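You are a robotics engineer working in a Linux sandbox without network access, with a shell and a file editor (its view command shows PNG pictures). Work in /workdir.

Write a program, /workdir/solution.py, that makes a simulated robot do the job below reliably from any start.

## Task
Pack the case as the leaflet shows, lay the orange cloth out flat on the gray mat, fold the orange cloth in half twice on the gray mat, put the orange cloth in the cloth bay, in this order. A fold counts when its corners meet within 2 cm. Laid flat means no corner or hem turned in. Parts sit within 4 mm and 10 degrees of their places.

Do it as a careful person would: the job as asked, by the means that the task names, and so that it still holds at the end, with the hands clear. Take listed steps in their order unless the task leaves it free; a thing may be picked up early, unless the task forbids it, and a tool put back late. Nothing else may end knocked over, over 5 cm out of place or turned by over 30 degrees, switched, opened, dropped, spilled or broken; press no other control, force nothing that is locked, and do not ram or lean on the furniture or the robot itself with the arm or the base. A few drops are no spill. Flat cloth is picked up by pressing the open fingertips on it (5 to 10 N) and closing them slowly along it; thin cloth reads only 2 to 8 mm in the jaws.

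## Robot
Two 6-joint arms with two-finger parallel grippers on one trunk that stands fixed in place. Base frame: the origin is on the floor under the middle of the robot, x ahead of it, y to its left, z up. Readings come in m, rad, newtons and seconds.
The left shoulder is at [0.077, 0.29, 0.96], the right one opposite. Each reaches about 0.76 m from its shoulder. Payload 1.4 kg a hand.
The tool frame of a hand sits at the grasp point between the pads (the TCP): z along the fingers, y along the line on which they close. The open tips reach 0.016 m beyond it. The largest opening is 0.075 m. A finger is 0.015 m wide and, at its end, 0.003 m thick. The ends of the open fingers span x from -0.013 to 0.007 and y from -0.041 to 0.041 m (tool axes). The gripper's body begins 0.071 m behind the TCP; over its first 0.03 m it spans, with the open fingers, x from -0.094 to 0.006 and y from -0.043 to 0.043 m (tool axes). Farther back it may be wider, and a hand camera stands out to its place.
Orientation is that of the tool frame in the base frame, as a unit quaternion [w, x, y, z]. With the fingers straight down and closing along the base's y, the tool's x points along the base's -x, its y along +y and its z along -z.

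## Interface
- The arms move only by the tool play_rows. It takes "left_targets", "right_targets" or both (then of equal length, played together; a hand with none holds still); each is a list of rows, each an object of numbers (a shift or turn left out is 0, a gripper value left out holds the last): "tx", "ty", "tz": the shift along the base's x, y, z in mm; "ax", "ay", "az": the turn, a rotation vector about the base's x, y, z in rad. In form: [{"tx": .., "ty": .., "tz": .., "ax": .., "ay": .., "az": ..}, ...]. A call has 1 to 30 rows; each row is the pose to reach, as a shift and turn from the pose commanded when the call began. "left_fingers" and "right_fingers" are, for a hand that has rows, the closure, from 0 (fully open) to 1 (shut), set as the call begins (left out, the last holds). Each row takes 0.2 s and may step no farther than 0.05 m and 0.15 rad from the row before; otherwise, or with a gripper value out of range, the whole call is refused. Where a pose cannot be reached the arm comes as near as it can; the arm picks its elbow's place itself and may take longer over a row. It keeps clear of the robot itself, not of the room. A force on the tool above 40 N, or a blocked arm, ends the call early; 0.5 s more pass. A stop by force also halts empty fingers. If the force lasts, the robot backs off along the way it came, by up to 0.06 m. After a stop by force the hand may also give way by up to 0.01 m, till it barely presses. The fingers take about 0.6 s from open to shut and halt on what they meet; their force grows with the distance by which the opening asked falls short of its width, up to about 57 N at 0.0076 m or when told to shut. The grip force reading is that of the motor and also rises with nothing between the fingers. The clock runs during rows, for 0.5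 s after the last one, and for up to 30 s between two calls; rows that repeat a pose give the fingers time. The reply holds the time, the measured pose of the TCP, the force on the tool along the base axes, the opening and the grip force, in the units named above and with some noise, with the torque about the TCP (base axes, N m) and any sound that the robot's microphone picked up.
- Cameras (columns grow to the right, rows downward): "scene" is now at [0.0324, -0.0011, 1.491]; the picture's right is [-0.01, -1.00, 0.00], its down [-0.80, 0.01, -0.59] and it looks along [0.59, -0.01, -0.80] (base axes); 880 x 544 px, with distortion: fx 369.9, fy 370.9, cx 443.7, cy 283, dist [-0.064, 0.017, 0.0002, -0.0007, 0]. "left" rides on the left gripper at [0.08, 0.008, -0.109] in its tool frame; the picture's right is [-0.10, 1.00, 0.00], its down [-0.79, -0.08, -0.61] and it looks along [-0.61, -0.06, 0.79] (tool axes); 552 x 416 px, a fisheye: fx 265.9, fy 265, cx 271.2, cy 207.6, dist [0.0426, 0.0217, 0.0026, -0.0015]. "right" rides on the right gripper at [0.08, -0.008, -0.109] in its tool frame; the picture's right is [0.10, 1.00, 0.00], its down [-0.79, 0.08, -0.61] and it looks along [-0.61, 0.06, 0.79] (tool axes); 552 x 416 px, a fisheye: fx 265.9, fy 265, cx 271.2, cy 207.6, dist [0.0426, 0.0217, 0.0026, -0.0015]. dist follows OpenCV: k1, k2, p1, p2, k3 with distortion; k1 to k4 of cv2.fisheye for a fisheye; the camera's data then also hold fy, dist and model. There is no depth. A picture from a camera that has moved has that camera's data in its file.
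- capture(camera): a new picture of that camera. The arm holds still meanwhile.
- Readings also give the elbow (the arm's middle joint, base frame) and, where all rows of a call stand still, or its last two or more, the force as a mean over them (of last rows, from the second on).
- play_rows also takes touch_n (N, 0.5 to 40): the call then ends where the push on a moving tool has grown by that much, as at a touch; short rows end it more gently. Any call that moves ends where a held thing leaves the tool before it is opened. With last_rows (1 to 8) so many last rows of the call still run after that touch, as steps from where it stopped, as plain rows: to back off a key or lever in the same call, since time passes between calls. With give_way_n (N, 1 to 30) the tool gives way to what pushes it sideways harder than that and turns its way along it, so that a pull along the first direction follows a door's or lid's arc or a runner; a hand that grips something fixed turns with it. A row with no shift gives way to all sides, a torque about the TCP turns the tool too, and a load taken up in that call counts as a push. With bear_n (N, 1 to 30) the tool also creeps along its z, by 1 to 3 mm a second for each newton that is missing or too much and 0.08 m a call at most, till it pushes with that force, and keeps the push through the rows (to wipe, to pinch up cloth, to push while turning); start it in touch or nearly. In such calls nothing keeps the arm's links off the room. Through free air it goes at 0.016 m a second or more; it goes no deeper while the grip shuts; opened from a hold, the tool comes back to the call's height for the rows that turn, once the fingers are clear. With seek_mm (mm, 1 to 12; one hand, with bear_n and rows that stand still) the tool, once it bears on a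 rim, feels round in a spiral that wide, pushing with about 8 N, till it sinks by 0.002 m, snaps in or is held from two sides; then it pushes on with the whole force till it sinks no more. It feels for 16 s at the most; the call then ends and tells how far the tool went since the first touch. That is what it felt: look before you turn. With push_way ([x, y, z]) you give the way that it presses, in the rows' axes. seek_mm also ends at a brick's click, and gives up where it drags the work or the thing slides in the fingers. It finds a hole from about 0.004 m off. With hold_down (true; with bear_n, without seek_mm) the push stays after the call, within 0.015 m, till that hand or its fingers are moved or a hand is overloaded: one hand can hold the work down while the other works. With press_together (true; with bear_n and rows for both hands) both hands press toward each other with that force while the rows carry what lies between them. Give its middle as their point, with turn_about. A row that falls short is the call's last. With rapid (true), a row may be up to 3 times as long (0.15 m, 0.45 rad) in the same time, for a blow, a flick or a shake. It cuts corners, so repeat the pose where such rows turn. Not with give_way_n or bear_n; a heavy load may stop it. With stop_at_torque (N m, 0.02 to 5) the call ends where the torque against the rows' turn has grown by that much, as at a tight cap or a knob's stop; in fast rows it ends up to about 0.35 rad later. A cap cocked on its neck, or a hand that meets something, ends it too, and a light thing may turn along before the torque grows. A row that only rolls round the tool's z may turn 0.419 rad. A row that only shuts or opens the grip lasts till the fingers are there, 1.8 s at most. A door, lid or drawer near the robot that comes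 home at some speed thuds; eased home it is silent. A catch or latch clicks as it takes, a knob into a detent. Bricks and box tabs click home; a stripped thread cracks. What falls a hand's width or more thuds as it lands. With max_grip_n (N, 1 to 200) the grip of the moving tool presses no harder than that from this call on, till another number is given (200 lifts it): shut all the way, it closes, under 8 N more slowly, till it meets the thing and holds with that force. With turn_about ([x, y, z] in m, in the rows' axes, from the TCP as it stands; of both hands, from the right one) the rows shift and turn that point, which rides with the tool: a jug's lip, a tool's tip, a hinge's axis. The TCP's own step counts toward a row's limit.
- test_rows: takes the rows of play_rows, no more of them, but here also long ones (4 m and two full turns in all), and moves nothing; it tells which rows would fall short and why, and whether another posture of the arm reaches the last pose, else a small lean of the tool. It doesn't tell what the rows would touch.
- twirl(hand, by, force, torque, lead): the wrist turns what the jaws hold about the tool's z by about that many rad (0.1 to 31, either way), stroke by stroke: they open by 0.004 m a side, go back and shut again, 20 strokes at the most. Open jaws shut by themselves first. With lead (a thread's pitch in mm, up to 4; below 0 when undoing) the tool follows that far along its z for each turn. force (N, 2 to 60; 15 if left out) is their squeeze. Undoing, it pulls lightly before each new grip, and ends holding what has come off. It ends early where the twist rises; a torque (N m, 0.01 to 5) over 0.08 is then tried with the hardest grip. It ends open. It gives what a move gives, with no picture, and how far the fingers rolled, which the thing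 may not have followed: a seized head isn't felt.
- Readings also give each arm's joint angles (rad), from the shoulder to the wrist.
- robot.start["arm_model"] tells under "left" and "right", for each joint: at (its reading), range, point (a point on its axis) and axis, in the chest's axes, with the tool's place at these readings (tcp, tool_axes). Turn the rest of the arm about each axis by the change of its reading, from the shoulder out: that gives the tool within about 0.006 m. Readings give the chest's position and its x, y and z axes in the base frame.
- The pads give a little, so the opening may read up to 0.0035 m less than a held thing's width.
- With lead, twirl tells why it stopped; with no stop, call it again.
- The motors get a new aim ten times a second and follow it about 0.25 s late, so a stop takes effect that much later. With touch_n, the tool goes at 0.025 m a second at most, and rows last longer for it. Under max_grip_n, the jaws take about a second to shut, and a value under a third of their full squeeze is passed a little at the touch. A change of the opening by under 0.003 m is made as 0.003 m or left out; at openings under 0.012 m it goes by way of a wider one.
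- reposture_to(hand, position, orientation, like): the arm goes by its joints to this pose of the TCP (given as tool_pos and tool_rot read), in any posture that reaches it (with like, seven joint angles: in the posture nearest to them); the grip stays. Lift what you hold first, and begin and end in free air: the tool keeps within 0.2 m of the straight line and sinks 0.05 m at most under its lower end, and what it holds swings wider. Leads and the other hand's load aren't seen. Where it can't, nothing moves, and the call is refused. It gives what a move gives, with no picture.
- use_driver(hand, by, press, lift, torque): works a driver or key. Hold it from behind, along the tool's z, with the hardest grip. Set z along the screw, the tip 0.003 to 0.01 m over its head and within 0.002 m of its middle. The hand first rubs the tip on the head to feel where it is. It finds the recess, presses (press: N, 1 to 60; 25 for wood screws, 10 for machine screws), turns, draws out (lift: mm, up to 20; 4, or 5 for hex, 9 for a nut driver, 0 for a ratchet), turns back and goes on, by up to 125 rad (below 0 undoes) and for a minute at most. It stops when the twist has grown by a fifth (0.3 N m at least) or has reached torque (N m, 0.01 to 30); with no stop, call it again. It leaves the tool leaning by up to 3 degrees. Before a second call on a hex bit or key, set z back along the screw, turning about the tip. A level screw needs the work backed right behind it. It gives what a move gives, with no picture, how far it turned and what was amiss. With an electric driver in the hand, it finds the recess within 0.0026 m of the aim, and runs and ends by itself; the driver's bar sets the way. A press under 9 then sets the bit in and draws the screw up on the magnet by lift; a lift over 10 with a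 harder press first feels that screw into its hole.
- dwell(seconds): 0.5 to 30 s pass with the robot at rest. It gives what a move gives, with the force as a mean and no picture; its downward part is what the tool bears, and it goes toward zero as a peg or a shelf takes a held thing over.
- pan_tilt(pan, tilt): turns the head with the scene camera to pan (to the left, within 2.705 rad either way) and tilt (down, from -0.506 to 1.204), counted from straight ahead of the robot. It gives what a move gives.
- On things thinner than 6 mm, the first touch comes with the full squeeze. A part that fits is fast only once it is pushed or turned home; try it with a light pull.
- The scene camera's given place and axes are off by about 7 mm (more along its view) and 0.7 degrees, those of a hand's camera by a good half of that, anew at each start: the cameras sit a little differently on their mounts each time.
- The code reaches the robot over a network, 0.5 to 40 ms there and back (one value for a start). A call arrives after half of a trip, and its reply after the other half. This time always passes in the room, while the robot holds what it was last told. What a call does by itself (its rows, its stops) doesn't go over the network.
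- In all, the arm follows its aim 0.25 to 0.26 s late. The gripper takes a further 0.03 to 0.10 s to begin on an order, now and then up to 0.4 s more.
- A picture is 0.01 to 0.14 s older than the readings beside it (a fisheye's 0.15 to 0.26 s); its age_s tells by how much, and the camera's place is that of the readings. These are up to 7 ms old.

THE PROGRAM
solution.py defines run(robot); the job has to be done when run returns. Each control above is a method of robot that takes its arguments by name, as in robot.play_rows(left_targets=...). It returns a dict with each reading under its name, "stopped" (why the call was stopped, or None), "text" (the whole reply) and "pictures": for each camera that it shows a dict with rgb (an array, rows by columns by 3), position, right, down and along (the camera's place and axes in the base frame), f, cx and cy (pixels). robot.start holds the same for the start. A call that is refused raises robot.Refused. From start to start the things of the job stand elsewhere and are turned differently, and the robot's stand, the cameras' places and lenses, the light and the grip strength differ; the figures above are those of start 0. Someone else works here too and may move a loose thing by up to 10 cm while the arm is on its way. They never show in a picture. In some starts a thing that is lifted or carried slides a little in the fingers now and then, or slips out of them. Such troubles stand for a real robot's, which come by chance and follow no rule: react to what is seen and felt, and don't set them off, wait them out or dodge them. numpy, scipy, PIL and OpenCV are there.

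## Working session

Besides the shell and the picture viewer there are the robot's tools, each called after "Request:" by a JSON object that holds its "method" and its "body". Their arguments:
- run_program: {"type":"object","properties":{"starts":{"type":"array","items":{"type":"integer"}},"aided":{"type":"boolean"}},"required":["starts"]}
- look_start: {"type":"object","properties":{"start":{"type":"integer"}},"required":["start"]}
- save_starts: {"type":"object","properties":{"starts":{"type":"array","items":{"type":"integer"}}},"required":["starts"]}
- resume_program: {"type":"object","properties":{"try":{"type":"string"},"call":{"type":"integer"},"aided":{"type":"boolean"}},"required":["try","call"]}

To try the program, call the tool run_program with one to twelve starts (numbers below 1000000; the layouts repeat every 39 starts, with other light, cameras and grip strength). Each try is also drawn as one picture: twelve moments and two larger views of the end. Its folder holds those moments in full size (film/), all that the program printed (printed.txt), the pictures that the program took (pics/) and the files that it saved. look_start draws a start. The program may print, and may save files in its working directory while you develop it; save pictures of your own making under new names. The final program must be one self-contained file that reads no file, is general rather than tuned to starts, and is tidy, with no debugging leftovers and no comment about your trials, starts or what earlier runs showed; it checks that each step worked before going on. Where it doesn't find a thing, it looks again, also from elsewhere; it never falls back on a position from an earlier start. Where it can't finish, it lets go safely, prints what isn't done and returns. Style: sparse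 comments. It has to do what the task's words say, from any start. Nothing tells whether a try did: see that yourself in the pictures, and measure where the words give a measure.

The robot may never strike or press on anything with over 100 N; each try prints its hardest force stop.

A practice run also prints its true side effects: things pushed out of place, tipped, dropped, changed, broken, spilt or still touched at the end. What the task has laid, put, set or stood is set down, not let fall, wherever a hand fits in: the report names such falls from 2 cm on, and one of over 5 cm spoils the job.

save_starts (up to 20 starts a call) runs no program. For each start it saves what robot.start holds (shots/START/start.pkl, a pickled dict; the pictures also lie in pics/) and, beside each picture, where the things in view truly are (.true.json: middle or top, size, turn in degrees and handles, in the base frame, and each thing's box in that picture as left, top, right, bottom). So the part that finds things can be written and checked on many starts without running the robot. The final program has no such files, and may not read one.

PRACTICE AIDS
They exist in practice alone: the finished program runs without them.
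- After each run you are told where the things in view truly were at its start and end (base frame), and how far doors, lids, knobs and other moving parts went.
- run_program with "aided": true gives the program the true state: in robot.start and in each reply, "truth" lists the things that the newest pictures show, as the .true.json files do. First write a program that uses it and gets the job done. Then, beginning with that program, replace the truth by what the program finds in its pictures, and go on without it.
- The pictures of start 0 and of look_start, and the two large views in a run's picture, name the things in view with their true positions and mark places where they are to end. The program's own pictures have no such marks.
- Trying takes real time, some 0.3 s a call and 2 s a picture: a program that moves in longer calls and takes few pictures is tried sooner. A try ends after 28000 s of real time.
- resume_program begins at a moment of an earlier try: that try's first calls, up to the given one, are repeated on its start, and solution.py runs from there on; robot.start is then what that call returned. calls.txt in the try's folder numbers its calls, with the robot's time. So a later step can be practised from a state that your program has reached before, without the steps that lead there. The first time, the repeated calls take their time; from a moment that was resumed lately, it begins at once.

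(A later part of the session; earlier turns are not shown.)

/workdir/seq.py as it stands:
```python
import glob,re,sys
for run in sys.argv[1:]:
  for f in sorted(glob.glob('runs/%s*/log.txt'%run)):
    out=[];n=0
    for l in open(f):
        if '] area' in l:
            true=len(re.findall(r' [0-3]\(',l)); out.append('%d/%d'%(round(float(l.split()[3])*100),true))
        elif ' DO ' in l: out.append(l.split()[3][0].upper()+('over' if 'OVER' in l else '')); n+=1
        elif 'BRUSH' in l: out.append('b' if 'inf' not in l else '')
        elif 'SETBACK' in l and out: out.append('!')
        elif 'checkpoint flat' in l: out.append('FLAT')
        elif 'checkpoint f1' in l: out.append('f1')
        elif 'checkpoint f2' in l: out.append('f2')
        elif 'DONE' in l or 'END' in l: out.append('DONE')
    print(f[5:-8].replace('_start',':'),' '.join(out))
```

Request:
{"method": "run_program", "body": {"starts": [52,53,54,55,56,57,58,59,60,61,62,63], "aided": true}}

```text
start 52: the program ran to its end; ended at 711 s after 471 calls; force stops 0; side effects: none; picture: runs/054_start52/film.png
truly, at the start (base frame, m): splicing block middle [0.442, -0.532, 0.764], turned -129.0 degrees; leader roll middle [0.248, -0.596, 0.748], turned 151.0 degrees; leader roll middle [0.277, -0.432, 0.757], turned -90.0 degrees; splicing roll middle [0.369, -0.494, 0.757], turned 75.0 degrees; head brush middle [0.418, -0.608, 0.775], turned 169.0 degrees; oil bottle middle [0.427, -0.45, 0.786], turned -118.0 degrees; head cleaner bottle middle [0.507, -0.458, 0.787], turned -138.0 degrees; swab tube middle [0.528, -0.543, 0.788], turned -147.0 degrees; orange cloth middle [0.39, 0.133, 0.754], its own corners [[0.371, 0.233, 0.741], [0.394, 0.155, 0.741],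 [0.455, 0.025, 0.741], [0.306, 0.094, 0.741]], 26% lying open; gray mat top [0.395, 0.04, 0.74], turned -90.0 degrees; cloth bay top [0.458, -0.282, 0.753], turned -90.0 degrees; case board middle [0.395, -0.36, 0.744], turned -90.0 degrees; tape care case middle [0.395, -0.282, 0.774], turned -90.0 degrees
truly, at the end (base frame, m): splicing block middle [0.276, -0.341, 0.768], turned 90.0 degrees; leader roll middle [0.277, -0.215, 0.779], turned -89.0 degrees; leader roll middle [0.276, -0.215, 0.795], turned -28.0 degrees; splicing roll middle [0.276, -0.275, 0.779], turned 65.0 degrees; head brush middle [0.338, -0.358, 0.788], turned -162.0 degrees; oil bottle middle [0.338, -0.264, 0.79], turned -88.0 degrees; head cleaner bottle middle [0.339, -0.213, 0.791], turned -78.0 degrees; swab tube middle [0.338, -0.314, 0.792], turned 164.0 degrees; orange cloth middle [0.461, -0.271, 0.756], its own corners [[0.401, -0.201, 0.754], [0.403, -0.211, 0.759], [0.405, -0.197, 0.761], [0.403, -0.203, 0.756]], 26% lying open; gray mat top [0.395, 0.04, 0.74], turned -90.0 degrees; cloth bay top [0.459, -0.282, 0.753], turned -90.0 degrees; case board middle [0.395, -0.36, 0.744], turned -90.0 degrees; tape care case middle [0.395, -0.282, 0.774], turned -90.0 degrees
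Trying again: a part was moved
The case is packed and the cloth lies folded in its bay.

start 53: the program ran to its end; ended at 741 s after 456 calls; force stops 1, the hardest at 40 N; side effects: none; picture: runs/054_start53/film.png
truly, at the start (base frame, m): splicing block middle [0.511, -0.567, 0.755], turned -23.0 degrees; leader roll middle [0.322, -0.386, 0.757], turned -176.0 degrees; leader roll middle [0.249, -0.382, 0.757], turned -94.0 degrees; splicing roll middle [0.512, -0.372, 0.757], turned 104.0 degrees; head brush middle [0.424, -0.572, 0.775], turned -146.0 degrees; oil bottle middle [0.441, -0.395, 0.786], turned 39.0 degrees; head cleaner bottle middle [0.339, -0.573, 0.778], turned -35.0 degrees; swab tube middle [0.379, -0.535, 0.755], turned 23.0 degrees; orange cloth middle [0.332, 0.104, 0.757], its own corners [[0.341, 0.222, 0.743], [0.343, 0.125, 0.741], [0.399, 0.035, 0.741], [0.235, 0.097, 0.74]], 28% lying open; gray mat top [0.395, 0.09, 0.74], turned -90.0 degrees; cloth bay top [0.458, -0.232, 0.753], turned -90.0 degrees; tape care case middle [0.395, -0.232, 0.774], turned -90.0 degrees; case board middle [0.395, -0.31, 0.744], turned -90.0 degrees; case leaflet middle [0.684, -0.158, 0.873], turned -88.0 degrees
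truly, at the end (base frame, m): splicing block middle [0.276, -0.291, 0.768], turned 90.0 degrees; leader roll middle [0.276, -0.165, 0.779], turned -103.0 degrees; leader roll middle [0.276, -0.165, 0.795], turned -4.0 degrees; splicing roll middle [0.276, -0.224, 0.779], turned -150.0 degrees; head brush middle [0.339, -0.307, 0.788], turned -116.0 degrees; oil bottle middle [0.338, -0.214, 0.79], turned 62.0 degrees; head cleaner bottle middle [0.338, -0.163, 0.791], turned 114.0 degrees; swab tube middle [0.338, -0.262, 0.792], turned 64.0 degrees; orange cloth middle [0.46, -0.221, 0.756], its own corners [[0.4, -0.153, 0.754], [0.399, -0.163, 0.757], [0.403, -0.147, 0.76], [0.401, -0.154, 0.756]], 26% lying open; gray mat top [0.395, 0.09, 0.74], turned -90.0 degrees; cloth bay top [0.458, -0.232, 0.753], turned -90.0 degrees; case board middle [0.395, -0.31, 0.744], turned -90.0 degrees
The case is packed and the cloth lies folded in its bay.

start 54: the program ran to its end; ended at 669 s after 420 calls; force stops 0; side effects: none; picture: runs/054_start54/film.png
truly, at the start (base frame, m): splicing block middle [0.488, -0.519, 0.755], turned -82.0 degrees; leader roll middle [0.292, -0.405, 0.757], turned -110.0 degrees; leader roll middle [0.277, -0.332, 0.757], turned -90.0 degrees; splicing roll middle [0.382, -0.423, 0.757], turned 76.0 degrees; head brush middle [0.442, -0.478, 0.775], turned 1.0 degrees; oil bottle middle [0.482, -0.41, 0.786], turned 18.0 degrees; head cleaner bottle middle [0.394, -0.328, 0.787], turned 145.0 degrees; swab tube middle [0.534, -0.385, 0.788], turned 112.0 degrees; orange cloth middle [0.442, 0.168, 0.754], its own corners [[0.425, 0.264, 0.741], [0.451, 0.187, 0.74], [0.512, 0.07, 0.741], [0.343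, 0.125, 0.741]], 29% lying open; gray mat top [0.395, 0.14, 0.74], turned -90.0 degrees; cloth bay top [0.458, -0.182, 0.753], turned -90.0 degrees; case board middle [0.395, -0.26, 0.744], turned -90.0 degrees; tape care case middle [0.395, -0.182, 0.774], turned -90.0 degrees; case leaflet middle [0.716, 0.026, 0.873], turned -83.0 degrees
truly, at the end (base frame, m): splicing block middle [0.276, -0.241, 0.768], turned 90.0 degrees; leader roll middle [0.275, -0.115, 0.779], turned -19.0 degrees; leader roll middle [0.276, -0.115, 0.795], turned -14.0 degrees; splicing roll middle [0.276, -0.175, 0.779], turned -168.0 degrees; head brush middle [0.339, -0.258, 0.788], turned 45.0 degrees; oil bottle middle [0.338, -0.165, 0.79], turned 19.0 degrees; head cleaner bottle middle [0.339, -0.112, 0.791], turned -165.0 degrees; swab tube middle [0.338, -0.214, 0.792], turned -157.0 degrees; orange cloth middle [0.454, -0.173, 0.756], its own corners [[0.391, -0.107, 0.754], [0.388, -0.122, 0.76], [0.388, -0.105, 0.761], [0.394, -0.108, 0.755]], 26% lying open; gray mat top [0.395, 0.14, 0.74], turned -90.0 degrees; cloth bay top [0.459, -0.182, 0.753], turned -90.0 degrees
The case is packed and the cloth lies folded in its bay.

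start 55: the program ran to its end; ended at 784 s after 508 calls; force stops 0; side effects: none; picture: runs/054_start55/film.png
truly, at the start (base frame, m): splicing block middle [0.354, -0.624, 0.755], turned -175.0 degrees; leader roll middle [0.249, -0.43, 0.757], turned -28.0 degrees; leader roll middle [0.241, -0.622, 0.748], turned -51.0 degrees; splicing roll middle [0.438, -0.456, 0.757], turned -17.0 degrees; head brush middle [0.339, -0.488, 0.784], turned -178.0 degrees; oil bottle middle [0.492, -0.501, 0.786], turned 15.0 degrees; head cleaner bottle middle [0.202, -0.531, 0.787], turned 65.0 degrees; swab tube middle [0.332, -0.424, 0.788], turned 91.0 degrees; orange cloth middle [0.33, 0.064, 0.756], its own corners [[0.32, 0.173, 0.741], [0.332, 0.087, 0.741], [0.395, -0.019, 0.741], [0.25, 0.055, 0.741]], 27% lying open; gray mat top [0.345, 0.04, 0.74], turned -90.0 degrees; cloth bay top [0.408, -0.282, 0.753], turned -90.0 degrees; case board middle [0.345, -0.36, 0.744], turned -90.0 degrees; tape care case middle [0.345, -0.282, 0.774], turned -90.0 degrees; case leaflet middle [0.673, -0.115, 0.873], turned -101.0 degrees
truly, at the end (base frame, m): splicing block middle [0.226, -0.341, 0.768], turned 90.0 degrees; leader roll middle [0.227, -0.215, 0.779], turned 123.0 degrees; leader roll middle [0.226, -0.215, 0.795], turned 40.0 degrees; splicing roll middle [0.226, -0.275, 0.779], turned -16.0 degrees; head brush middle [0.288, -0.359, 0.788], turned -120.0 degrees; oil bottle middle [0.288, -0.265, 0.79], turned 60.0 degrees; head cleaner bottle middle [0.289, -0.212, 0.791], turned 171.0 degrees; swab tube middle [0.29, -0.313, 0.792], turned -149.0 degrees; orange cloth middle [0.408, -0.277, 0.757], its own corners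 [[0.35, -0.206, 0.754], [0.343, -0.222, 0.754], [0.346, -0.209, 0.754], [0.356, -0.208, 0.756]], 26% lying open; gray mat top [0.345, 0.04, 0.74], turned -90.0 degrees; cloth bay top [0.409, -0.282, 0.753], turned -90.0 degrees; case board middle [0.345, -0.36, 0.744], turned -90.0 degrees; tape care case middle [0.345, -0.282, 0.774], turned -90.0 degrees
Trying again: the splicing block does not go in
The case is packed and the cloth lies folded in its bay.

start 56: the program ran to its end; ended at 624 s after 394 calls; force stops 0; side effects: none; picture: runs/054_start56/film.png
truly, at the start (base frame, m): splicing block middle [0.241, -0.449, 0.764], turned 127.0 degrees; leader roll middle [0.319, -0.551, 0.748], turned 98.0 degrees; leader roll middle [0.5, -0.585, 0.748], turned 32.0 degrees; splicing roll middle [0.369, -0.425, 0.757], turned -111.0 degrees; head brush middle [0.253, -0.362, 0.784], turned 28.0 degrees; oil bottle middle [0.464, -0.425, 0.786], turned 149.0 degrees; head cleaner bottle middle [0.529, -0.484, 0.787], turned -89.0 degrees; swab tube middle [0.386, -0.569, 0.779], turned -44.0 degrees; orange cloth middle [0.378, 0.122, 0.756], its own corners [[0.378, 0.223, 0.741], [0.396, 0.15, 0.741], [0.427, 0.018, 0.741], [0.296, 0.11, 0.741]], 25% lying open; gray mat top [0.395, 0.09, 0.74], turned -90.0 degrees; cloth bay top [0.458, -0.232, 0.753], turned -90.0 degrees; tape care case middle [0.395, -0.232, 0.774], turned -90.0 degrees; case board middle [0.395, -0.31, 0.744], turned -90.0 degrees
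truly, at the end (base frame, m): splicing block middle [0.275, -0.29, 0.768], turned -90.0 degrees; leader roll middle [0.276, -0.165, 0.779], turned 173.0 degrees; leader roll middle [0.276, -0.165, 0.795], turned 107.0 degrees; splicing roll middle [0.276, -0.224, 0.779], turned -55.0 degrees; head brush middle [0.34, -0.308, 0.788], turned 88.0 degrees; oil bottle middle [0.338, -0.215, 0.79], turned -171.0 degrees; head cleaner bottle middle [0.339, -0.163, 0.791], turned -14.0 degrees; swab tube middle [0.338, -0.263, 0.792], turned 92.0 degrees; orange cloth middle [0.461, -0.238, 0.757], its own corners [[0.394, -0.174, 0.754], [0.397, -0.185, 0.755], [0.399, -0.17, 0.757], [0.402, -0.174, 0.757]], 26% lying open; gray mat top [0.395, 0.09, 0.74], turned -90.0 degrees; cloth bay top [0.459, -0.232, 0.753], turned -90.0 degrees; case board middle [0.395, -0.31, 0.744], turned -90.0 degrees
The case is packed and the cloth lies folded in its bay.

start 57: the program ran to its end; ended at 962 s after 590 calls; force stops 1, the hardest at 40 N; side effects: none; picture: runs/054_start57/film.png
truly, at the start (base frame, m): splicing block middle [0.246, -0.475, 0.764], turned -25.0 degrees; leader roll middle [0.306, -0.398, 0.757], turned 9.0 degrees; leader roll middle [0.342, -0.572, 0.748], turned -170.0 degrees; splicing roll middle [0.367, -0.46, 0.757], turned -90.0 degrees; head brush middle [0.452, -0.548, 0.775], turned -160.0 degrees; oil bottle middle [0.247, -0.378, 0.786], turned 134.0 degrees; head cleaner bottle middle [0.535, -0.382, 0.787], turned -177.0 degrees; swab tube middle [0.393, -0.368, 0.788], turned -36.0 degrees; orange cloth middle [0.347, 0.144, 0.754], its own corners [[0.343, 0.265, 0.742], [0.369, 0.183, 0.741],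 [0.433, 0.067, 0.741], [0.288, 0.12, 0.741]], 25% lying open; gray mat top [0.395, 0.09, 0.74], turned -90.0 degrees; cloth bay top [0.458, -0.232, 0.753], turned -90.0 degrees; case board middle [0.395, -0.31, 0.744], turned -90.0 degrees; tape care case middle [0.395, -0.232, 0.774], turned -90.0 degrees
truly, at the end (base frame, m): splicing block middle [0.275, -0.29, 0.768], turned 90.0 degrees; leader roll middle [0.276, -0.164, 0.779], turned 69.0 degrees; leader roll middle [0.276, -0.165, 0.795], turned -100.0 degrees; splicing roll middle [0.276, -0.225, 0.779], turned -62.0 degrees; head brush middle [0.338, -0.307, 0.788], turned -130.0 degrees; oil bottle middle [0.338, -0.215, 0.79], turned 164.0 degrees; head cleaner bottle middle [0.338, -0.163, 0.791], turned -116.0 degrees; swab tube middle [0.339, -0.264, 0.792], turned 69.0 degrees; orange cloth middle [0.464, -0.223, 0.758], its own corners [[0.404, -0.153, 0.759], [0.407, -0.153, 0.756], [0.4, -0.166, 0.763], [0.405, -0.159, 0.764]], 26% lying open; gray mat top [0.395, 0.09, 0.74], turned -90.0 degrees; cloth bay top [0.458, -0.232, 0.753], turned -90.0 degrees; case board middle [0.395, -0.31, 0.744], turned -90.0 degrees
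The fold is not true; starting over.
The case is packed and the cloth lies folded in its bay.

start 58: the program ran to its end; ended at 900 s after 544 calls; force stops 0; side effects: none; picture: runs/054_start58/film.png
truly, at the start (base frame, m): splicing block middle [0.546, -0.522, 0.755], turned 172.0 degrees; leader roll middle [0.312, -0.448, 0.756], turned 87.0 degrees; leader roll middle [0.297, -0.342, 0.757], turned -153.0 degrees; splicing roll middle [0.529, -0.344, 0.757], turned -16.0 degrees; head brush middle [0.518, -0.414, 0.784], turned 116.0 degrees; oil bottle middle [0.413, -0.331, 0.786], turned -119.0 degrees; head cleaner bottle middle [0.595, -0.348, 0.787], turned 126.0 degrees; swab tube middle [0.435, -0.509, 0.779], turned -155.0 degrees; orange cloth middle [0.396, 0.195, 0.754], its own corners [[0.374, 0.287, 0.741], [0.415, 0.22, 0.741], [0.476, 0.126, 0.741], [0.303, 0.143, 0.741]], 29% lying open; gray mat top [0.445, 0.14, 0.74], turned -90.0 degrees; cloth bay top [0.508, -0.182, 0.753], turned -90.0 degrees; case board middle [0.445, -0.26, 0.744], turned -90.0 degrees; tape care case middle [0.445, -0.182, 0.774], turned -90.0 degrees
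truly, at the end (base frame, m): splicing block middle [0.325, -0.239, 0.768], turned -90.0 degrees; leader roll middle [0.326, -0.114, 0.779], turned -161.0 degrees; leader roll middle [0.325, -0.114, 0.795], turned -104.0 degrees; splicing roll middle [0.326, -0.174, 0.779], turned 77.0 degrees; head brush middle [0.389, -0.257, 0.788], turned 136.0 degrees; oil bottle middle [0.388, -0.163, 0.79], turned -95.0 degrees; head cleaner bottle middle [0.388, -0.113, 0.791], turned 97.0 degrees; swab tube middle [0.389, -0.214, 0.792], turned -34.0 degrees; orange cloth middle [0.511, -0.171, 0.757], its own corners [[0.457, -0.099, 0.756], [0.451, -0.112, 0.76], [0.494, -0.104, 0.76], [0.457, -0.099, 0.757]], 26% lying open; gray mat top [0.445, 0.14, 0.74], turned -90.0 degrees; cloth bay top [0.508, -0.182, 0.753], turned -90.0 degrees
The case is packed and the cloth lies folded in its bay.

start 59: the program ran to its end; ended at 1010 s after 643 calls; force stops 1, the hardest at 40 N; side effects: none; picture: runs/054_start59/film.png
truly, at the start (base frame, m): splicing block middle [0.248, -0.452, 0.764], turned 127.0 degrees; leader roll middle [0.402, -0.576, 0.748], turned 122.0 degrees; leader roll middle [0.277, -0.382, 0.757], turned -90.0 degrees; splicing roll middle [0.349, -0.413, 0.757], turned -79.0 degrees; head brush middle [0.272, -0.53, 0.775], turned -15.0 degrees; oil bottle middle [0.326, -0.544, 0.777], turned 62.0 degrees; head cleaner bottle middle [0.46, -0.435, 0.787], turned -165.0 degrees; swab tube middle [0.529, -0.531, 0.779], turned -98.0 degrees; orange cloth middle [0.443, 0.157, 0.761], its own corners [[0.422, 0.254, 0.741], [0.458, 0.192, 0.741], [0.488, 0.131, 0.757], [0.385, 0.194, 0.741]], 26% lying open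; gray mat top [0.395, 0.09, 0.74], turned -90.0 degrees; cloth bay top [0.458, -0.232, 0.753], turned -90.0 degrees; case board middle [0.395, -0.31, 0.744], turned -90.0 degrees; tape care case middle [0.395, -0.232, 0.774], turned -90.0 degrees
truly, at the end (base frame, m): splicing block middle [0.28, -0.292, 0.768], turned -90.0 degrees; leader roll middle [0.28, -0.166, 0.779], turned -133.0 degrees; leader roll middle [0.28, -0.166, 0.795], turned -14.0 degrees; splicing roll middle [0.279, -0.226, 0.779], turned -63.0 degrees; head brush middle [0.342, -0.309, 0.788], turned 29.0 degrees; oil bottle middle [0.342, -0.216, 0.79], turned 122.0 degrees; head cleaner bottle middle [0.342, -0.163, 0.791], turned -101.0 degrees; swab tube middle [0.342, -0.263, 0.792], turned -136.0 degrees; orange cloth middle [0.458, -0.213, 0.757], its own corners [[0.395, -0.142, 0.757], [0.408, -0.141, 0.766], [0.392, -0.164, 0.762], [0.396, -0.143, 0.754]], 26% lying open; gray mat top [0.395, 0.09, 0.74], turned -90.0 degrees; cloth bay top [0.462, -0.233, 0.753], turned -90.0 degrees; case board middle [0.396, -0.31, 0.744], turned -90.0 degrees
Trying again: the head brush does not go in
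The case is packed and the cloth lies folded in its bay.

start 60: the program ran to its end; ended at 1106 s after 662 calls; force stops 1, the hardest at 40 N; side effects: none; picture: runs/054_start60/film.png
truly, at the start (base frame, m): splicing block middle [0.381, -0.435, 0.764], turned -15.0 degrees; leader roll middle [0.278, -0.555, 0.748], turned -169.0 degrees; leader roll middle [0.285, -0.44, 0.757], turned 101.0 degrees; splicing roll middle [0.348, -0.376, 0.757], turned 5.0 degrees; head brush middle [0.503, -0.529, 0.775], turned 167.0 degrees; oil bottle middle [0.432, -0.382, 0.786], turned -59.0 degrees; head cleaner bottle middle [0.539, -0.405, 0.787], turned 87.0 degrees; swab tube middle [0.533, -0.465, 0.788], turned -11.0 degrees; orange cloth middle [0.332, 0.175, 0.757], its own corners [[0.332, 0.271, 0.741], [0.346, 0.19, 0.74], [0.401, 0.099, 0.759], [0.252, 0.187, 0.741]], 28% lying open; gray mat top [0.395, 0.09, 0.74], turned -90.0 degrees; cloth bay top [0.458, -0.232, 0.753], turned -90.0 degrees; case board middle [0.395, -0.31, 0.744], turned -90.0 degrees; tape care case middle [0.395, -0.232, 0.774], turned -90.0 degrees; case leaflet middle [0.694, 0.019, 0.873], turned -96.0 degrees
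truly, at the end (base frame, m): splicing block middle [0.277, -0.289, 0.768], turned 90.0 degrees; leader roll middle [0.276, -0.165, 0.779], turned -65.0 degrees; leader roll middle [0.276, -0.165, 0.795], turned 162.0 degrees; splicing roll middle [0.275, -0.224, 0.779], turned 79.0 degrees; head brush middle [0.338, -0.308, 0.788], turned 179.0 degrees; oil bottle middle [0.338, -0.213, 0.79], turned -28.0 degrees; head cleaner bottle middle [0.338, -0.163, 0.791], turned 146.0 degrees; swab tube middle [0.338, -0.262, 0.792], turned -18.0 degrees; orange cloth middle [0.456, -0.233, 0.757], its own corners [[0.384, -0.183, 0.759], [0.387, -0.179, 0.756], [0.39, -0.174, 0.759], [0.386, -0.171, 0.762]], 26% lying open; gray mat top [0.395, 0.09, 0.74], turned -90.0 degrees; cloth bay top [0.459, -0.232, 0.753], turned -90.0 degrees; case board middle [0.395, -0.31, 0.744], turned -90.0 degrees
Trying again: the splicing block slipped out
Trying again: a part was moved
Trying again: the cloth was not pinched
Trying again: the cloth was not pinched
The case is packed and the cloth lies folded in its bay.

start 61: the program ran to its end; ended at 728 s after 439 calls; force stops 0; side effects: none; picture: runs/054_start61/film.png
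truly, at the start (base frame, m): splicing block middle [0.251, -0.552, 0.755], turned -180.0 degrees; leader roll middle [0.486, -0.441, 0.757], turned -49.0 degrees; leader roll middle [0.244, -0.376, 0.757], turned 101.0 degrees; splicing roll middle [0.436, -0.574, 0.748], turned -167.0 degrees; head brush middle [0.429, -0.432, 0.784], turned 91.0 degrees; oil bottle middle [0.409, -0.482, 0.786], turned -178.0 degrees; head cleaner bottle middle [0.535, -0.546, 0.778], turned 117.0 degrees; swab tube middle [0.297, -0.454, 0.788], turned -99.0 degrees; orange cloth middle [0.303, 0.179, 0.756], its own corners [[0.297, 0.29, 0.741], [0.319, 0.201, 0.741], [0.378, 0.099, 0.741], [0.197, 0.15, 0.741]], 30% lying open; gray mat top [0.395, 0.09, 0.74], turned -90.0 degrees; cloth bay top [0.458, -0.232, 0.753], turned -90.0 degrees; tape care case middle [0.395, -0.232, 0.774], turned -90.0 degrees; case board middle [0.395, -0.31, 0.744], turned -90.0 degrees
truly, at the end (base frame, m): splicing block middle [0.277, -0.291, 0.768], turned -90.0 degrees; leader roll middle [0.277, -0.164, 0.779], turned 45.0 degrees; leader roll middle [0.276, -0.165, 0.795], turned 71.0 degrees; splicing roll middle [0.275, -0.224, 0.779], turned -74.0 degrees; head brush middle [0.339, -0.308, 0.788], turned 108.0 degrees; oil bottle middle [0.338, -0.214, 0.79], turned -92.0 degrees; head cleaner bottle middle [0.338, -0.163, 0.791], turned 148.0 degrees; swab tube middle [0.338, -0.263, 0.792], turned 18.0 degrees; orange cloth middle [0.462, -0.221, 0.757], its own corners [[0.409, -0.147, 0.764], [0.406, -0.152, 0.757], [0.402, -0.152, 0.753], [0.402, -0.16, 0.764]], 26% lying open; gray mat top [0.395, 0.09, 0.74], turned -90.0 degrees; cloth bay top [0.458, -0.232, 0.753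], turned -90.0 degrees; case board middle [0.395, -0.31, 0.744], turned -90.0 degrees
The case is packed and the cloth lies folded in its bay.

start 62: the program ran to its end; ended at 682 s after 405 calls; force stops 0; side effects: none; picture: runs/054_start62/film.png
truly, at the start (base frame, m): splicing block middle [0.231, -0.41, 0.764], turned 0.0 degrees; leader roll middle [0.236, -0.339, 0.757], turned 160.0 degrees; leader roll middle [0.425, -0.524, 0.748], turned 20.0 degrees; splicing roll middle [0.301, -0.507, 0.748], turned -20.0 degrees; head brush middle [0.221, -0.482, 0.775], turned 44.0 degrees; oil bottle middle [0.36, -0.512, 0.777], turned -11.0 degrees; head cleaner bottle middle [0.375, -0.377, 0.787], turned -147.0 degrees; swab tube middle [0.435, -0.426, 0.788], turned 115.0 degrees; orange cloth middle [0.342, 0.218, 0.754], its own corners [[0.35, 0.327, 0.741], [0.374, 0.254, 0.741], [0.393, 0.123, 0.741], [0.279, 0.221, 0.741]], 24% lying open; gray mat top [0.345, 0.14, 0.74], turned -90.0 degrees; cloth bay top [0.408, -0.182, 0.753], turned -90.0 degrees; case board middle [0.345, -0.26, 0.744], turned -90.0 degrees; tape care case middle [0.345, -0.182, 0.774], turned -90.0 degrees; case leaflet middle [0.681, 0.066, 0.873], turned -87.0 degrees; blue t-shirt middle [0.635, -0.446, 0.775], its own corners (two of the hem, then the upper outer ends) [[0.63, -0.527, 0.742], [0.612, -0.451, 0.741], [0.733, -0.43, 0.741], [0.562, -0.507, 0.743]], the middle of its top edge [0.688, -0.354, 0.742], 17% lying open
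truly, at the end (base frame, m): splicing block middle [0.226, -0.24, 0.768], turned 90.0 degrees; leader roll middle [0.225, -0.114, 0.779], turned 150.0 degrees; leader roll middle [0.226, -0.115, 0.795], turned 94.0 degrees; splicing roll middle [0.226, -0.175, 0.779], turned -15.0 degrees; head brush middle [0.29, -0.257, 0.788], turned 118.0 degrees; oil bottle middle [0.289, -0.165, 0.79], turned 50.0 degrees; head cleaner bottle middle [0.288, -0.113, 0.791], turned -85.0 degrees; swab tube middle [0.288, -0.214, 0.792], turned -132.0 degrees; orange cloth middle [0.412, -0.167, 0.758], its own corners [[0.35, -0.095, 0.761], [0.36, -0.094, 0.76], [0.348, -0.118, 0.759], [0.359, -0.099, 0.763]], 26% lying open; gray mat top [0.345, 0.14, 0.74], turned -90.0 degrees; cloth bay top [0.408, -0.182, 0.753], turned -90.0 degrees; case board middle [0.345, -0.26, 0.744], turned -90.0 degrees
Trying again: the cloth was not pinched
The case is packed and the cloth lies folded in its bay.

start 63: the program ran to its end; ended at 1114 s after 671 calls; force stops 0; side effects: none; picture: runs/054_start63/film.png
truly, at the start (base frame, m): splicing block middle [0.252, -0.469, 0.764], turned 133.0 degrees; leader roll middle [0.43, -0.57, 0.748], turned 77.0 degrees; leader roll middle [0.277, -0.382, 0.757], turned -90.0 degrees; splicing roll middle [0.424, -0.447, 0.757], turned 123.0 degrees; head brush middle [0.491, -0.547, 0.775], turned -144.0 degrees; oil bottle middle [0.257, -0.555, 0.777], turned 120.0 degrees; head cleaner bottle middle [0.507, -0.402, 0.787], turned 82.0 degrees; swab tube middle [0.537, -0.477, 0.788], turned 36.0 degrees; orange cloth middle [0.338, 0.117, 0.755], its own corners [[0.313, 0.206, 0.741], [0.346, 0.133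, 0.74], [0.412, 0.049, 0.741], [0.249, 0.07, 0.741]], 27% lying open; gray mat top [0.395, 0.09, 0.74], turned -90.0 degrees; cloth bay top [0.458, -0.232, 0.753], turned -90.0 degrees; case board middle [0.395, -0.31, 0.744], turned -90.0 degrees; tape care case middle [0.395, -0.232, 0.774], turned -90.0 degrees
truly, at the end (base frame, m): splicing block middle [0.276, -0.291, 0.768], turned -90.0 degrees; leader roll middle [0.277, -0.164, 0.779], turned 122.0 degrees; leader roll middle [0.277, -0.165, 0.795], turned -15.0 degrees; splicing roll middle [0.276, -0.225, 0.779], turned -172.0 degrees; head brush middle [0.338, -0.308, 0.788], turned -114.0 degrees; oil bottle middle [0.338, -0.215, 0.79], turned -166.0 degrees; head cleaner bottle middle [0.339, -0.163, 0.791], turned 142.0 degrees; swab tube middle [0.339, -0.263, 0.792], turned 126.0 degrees; orange cloth middle [0.333, 0.061, 0.743], its own corners [[0.465, 0.188, 0.741], [0.225, 0.192, 0.741], [0.22, -0.069, 0.741], [0.444, -0.049, 0.754]], 86% lying open; gray mat top [0.395, 0.09, 0.74], turned -90.0 degrees; cloth bay top [0.459, -0.232, 0.753], turned -90.0 degrees; tape care case middle [0.395, -0.232, 0.774], turned -90.0 degrees; case board middle [0.395, -0.31, 0.744], turned -90.0 degrees; case leaflet middle [0.73, -0.081, 0.873], turned -92.0 degrees
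```

```bash
cd /workdir; python3 rel.py 054 | sed 's/| top[^|]*//g; s/| hel[^|]*//g; s/| arr[^|]*//g; s/| lat[^|]*//g; s/| way[^|]*//g; s/| str[^|]*//g' | cut -c1-520; python3 seq.py 054 | cut -c1-700; grep -H "in bay" runs/054_*/log.txt | cut -c5-; grep -h "SHORT\|STOP" runs/054*/log.txt | cut -c1-170
```

```text
054_start52  {2.1@55} | - 3,-2,2 0,10,7 2,1,7 [13] L134 136 129 138 | - 3,-1,2 -1,10,5 1,1,5 [12] L133 136 127 138 | shu 3,-1,2 -2,10,5 1,-1,5 [12] | bay 2,-2,2 4,4,7 2,-10,5 [14]
054_start53  {2.2@57} | - 3,-2,2 -2,11,3 0,-1,3 [13] L136 136 128 139 | - 2,-1,2 -3,11,3 -1,-1,3 [13] L136 136 128 139 | shu 2,-2,2 -3,9,5 -1,-4,4 [13] | bay 1,-1,2 3,6,6 -1,-10,3 [16]
054_start54  {2.4@52} | - 6,0,0 -6,11,3 -3,-4,9 [16] L133 138 123 140 | - 5,0,1 -7,10,2 -4,-3,3 [15] L132 137 125 141 | shu 4,0,1 -6,6,5 -2,-10,6 [16] | bay 3,-1,1 -3,2,7 -3,-15,6 [17]
054_start55  {3.9@11} | - 7,-1,2 -3,-3,0 -4,-10,1 [14] L137 124 136 130 | - 7,-2,2 -4,-4,0 -5,-11,0 [15] L136 124 138 130 | shu 7,-1,2 -5,-4,0 -6,-12,0 [17] | bay 6,-2,2 -4,-3,0 -7,-16,0 [19]
054_start56  {2.2@54} | - 9,0,2 -1,7,4 -2,-9,1 [16] L141 133 129 137 | - 9,0,2 -2,7,3 -4,-9,0 [16] L141 133 129 137 | shu 9,0,2 -1,8,4 -2,-10,1 [18] | bay 8,0,3 5,4,3 3,-11,1 [15]
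054_start57  BAD L127 271 122 262 {2.3@55} | - -3,0,3 -4,-4,11 -3,-10,11 [15] L134 132 134 129 | - -3,1,2 -4,-3,7 -4,-9,8 [12] L134 132 135 129 | shu -3,1,3 -4,-3,9 -3,-9,10 [13] | bay -3,0,3 -2,-6,8 -7,-13,7 [16]
054_start58  {3.6@12} | - 0,-2,1 30,7,5 -6,-8,7 [39] L133 119 138 119 | - -1,-2,1 31,7,3 -8,-8,1 [41] L133 119 141 119 | shu -1,-2,1 31,9,4 -5,-9,3 [40] | bay 0,0,1 37,-5,4 -6,-13,4 [43]
054_start59  {3.4@14} | - 1,2,3 12,5,13 4,-3,12 [18] L137 131 141 126 | - 0,1,2 11,5,9 3,-4,8 [15] L138 132 141 128 | shu 0,1,2 10,5,10 4,-6,10 [15] | bay -1,1,3 12,2,12 -4,-21,8 [28]
054_start60  {7.2@18} L117 267 128 263 {3.2@5} | - 10,10,2 1,15,13 -3,9,9 [19] L139 136 126 139 | - 8,7,1 0,14,2 -4,6,1 [14] L138 137 132 137 | shu 7,6,1 -2,13,2 -4,5,1 [13] | bay 3,5,3 -1,8,6 -3,-4,3 [12]
054_start61  {3.1@10} | - 4,1,2 4,11,3 3,7,5 [12] L136 135 128 134 | - 5,0,2 4,10,2 2,6,4 [10] L136 134 130 134 | shu 4,1,2 3,11,2 1,5,7 [11] | bay 4,0,4 7,5,11 0,-8,11 [14]
054_start62  {2.5@15} | - -8,-3,-1 -5,-6,6 -6,-9,8 [13] L131 133 133 130 | - -10,-3,0 -7,-6,3 -7,-8,4 [11] L131 133 134 129 | shu -10,-4,0 -6,-7,3 -7,-11,5 [13] | bay -10,-1,1 -1,-5,3 -12,-24,-1 [26]
054:52 26/2 D 29/3 L 92/4 97/4 98/4 FLAT 50/2 f1 25/1 25/1 f2 DONE
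054:53 28/3 D 30/3 L 92/4 96/4 97/4 98/4 FLAT 50/2 f1 26/1 26/1 f2 DONE
054:54 29/2 D 33/3 L 93/4 96/4 96/4 97/4 FLAT 49/2 f1 26/1 26/1 f2 DONE
054:55 26/3 D 29/4 L 90/4 95/4 96/4 98/4 FLAT 50/2 f1 25/1 25/1 f2 DONE
054:56 24/2 D 29/3 L 92/4 96/4 97/4 98/4 FLAT 50/2 f1 26/1 26/1 f2 DONE
054:57 23/2 L 52/3 L 85/4 L 81/4 b 81/4    b 87/4 b 88/4 b 88/4 92/4 b 87/4 93/4 b 92/4 94/4 95/4 FLAT 48/2 L 88/4 95/4 96/4 97/4 FLAT 47/2 f1 25/1 25/1 f2 DONE
054:58 29/2 D 30/2 L 22/1 L 46/3 L 57/2 L 75/3 L 84/4 b 85/4 Lover 66/2 L 90/4 94/4 96/4 97/4 FLAT 48/2 f1 25/1 25/1 f2 DONE
054:59 28/2 D 32/3 L 32/2 F 37/1 L 69/2 L 89/4 96/4 96/4 97/4 FLAT 49/2 f1 26/1 26/1 f2 DONE
054:60 28/2 D 29/2 L 49/2 D 74/3 L ! 74/3   Lover 64/1 b 61/1 L 80/2 L 88/3 b 89/3  b 92/3 94/3 b 91/4 96/4 96/4 FLAT 49/2 f1 ! 48/2 f1 25/1 26/1 f2 DONE
054:61 30/2 D 44/3 L 45/3 D 40/3 F 28/2 L 85/4 97/4 96/4 FLAT 49/2 f1 25/1 25/1 f2 DONE
054:62 23/2 D 26/3 L ! 26/3 F 32/2 L 87/4 91/4 94/4 95/4 FLAT 47/2 f1 24/1 24/1 f2 DONE
054:63 26/2 L 44/1 D 40/1 L 42/1 F 29/1 L 41/0 D 34/1 L 83/2 91/3 93/3 94/3 L 87/3 b 86/3 b 86/3 b 88/3 91/3 91/3 91/3 Lover 59/2 L 88/3 93/3 93/3 94/3 L 87/3  b 86/3 b
/054_start52/log.txt:[471 711s] in bay 0.2529 [-0.0661 -0.0582] [0.0767 0.0836] [0.1326 0.129  0.1392 0.137 ]
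/054_start53/log.txt:[456 741s] in bay 0.2521 [-0.0655 -0.0585] [0.0741 0.085 ] [0.1331 0.1316 0.1357 0.1402]
/054_start54/log.txt:[420 669s] in bay 0.2524 [-0.0716 -0.0582] [0.0645 0.0768] [0.1238 0.1315 0.1343 0.1354]
/054_start55/log.txt:[508 784s] in bay 0.2581 [-0.0692 -0.0626] [0.0729 0.0767] [0.1332 0.1309 0.1384 0.1382]
/054_start56/log.txt:[394 624s] in bay 0.2546 [-0.0664 -0.0731] [0.0756 0.0619] [0.1357 0.1309 0.135  0.1351]
/054_start57/log.txt:[590 962s] in bay 0.2546 [-0.0609 -0.0586] [0.0803 0.0796] [0.1351 0.1292 0.1291 0.1333]
/054_start58/log.txt:[544 900s] in bay 0.2422 [-0.0684 -0.0602] [0.0764 0.0839] [0.1247 0.1294 0.1305 0.1273]
/054_start59/log.txt:[643 1010s] in bay 0.2681 [-0.0725 -0.0521] [0.0705 0.0899] [0.1309 0.1285 0.1308 0.1402]
/054_start60/log.txt:[662 1106s] in bay 0.2493 [-0.0735 -0.0742] [0.0724 0.0677] [0.1306 0.1325 0.1327 0.137 ]
/054_start61/log.txt:[439 728s] in bay 0.2512 [-0.0648 -0.0599] [0.0761 0.0839] [0.1332 0.13   0.1335 0.137 ]
/054_start62/log.txt:[405 682s] in bay 0.2615 [-0.0631 -0.0565] [0.0791 0.0886] [0.1278 0.1327 0.1338 0.1367]
[441 709s]   STOP stopped in row 1 (right hand): the force on the tool passed its limit at 40 N (the readings are from after the stop); the commanded pose is now the meas
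[395 631s]   STOP stopped in row 6 (left hand): the force on the tool passed its limit at 40 N (the readings are from after the stop); the commanded pose is now the measu
[243 380s]   STOP stopped in row 3 (right hand): the held thing left the tool; the commanded pose is now the measured one
[346 542s]   SHORT right hand out of reach, approached as far as the arm can: row 2 (row 2: the arm would meet the robot's body; short by 0.023 m and 0.07 rad)
[347 543s]   SHORT right hand out of reach, approached as far as the arm can: row 1 (row 1: the arm would meet the robot's body; short by 0.041 m and 0.122 rad)
[627 977s]   STOP stopped in row 1 (right hand): the force on the tool passed its limit at 40 N (the readings are from after the stop); the commanded pose is now the meas
[83 147s]   STOP stopped in row 5 (right hand): the held thing left the tool; the commanded pose is now the measured one
[647 1073s]   STOP stopped in row 1 (right hand): the force on the tool passed its limit at 40 N (the readings are from after the stop); the commanded pose is now the mea
[671 1114s] DEVSTOP
```

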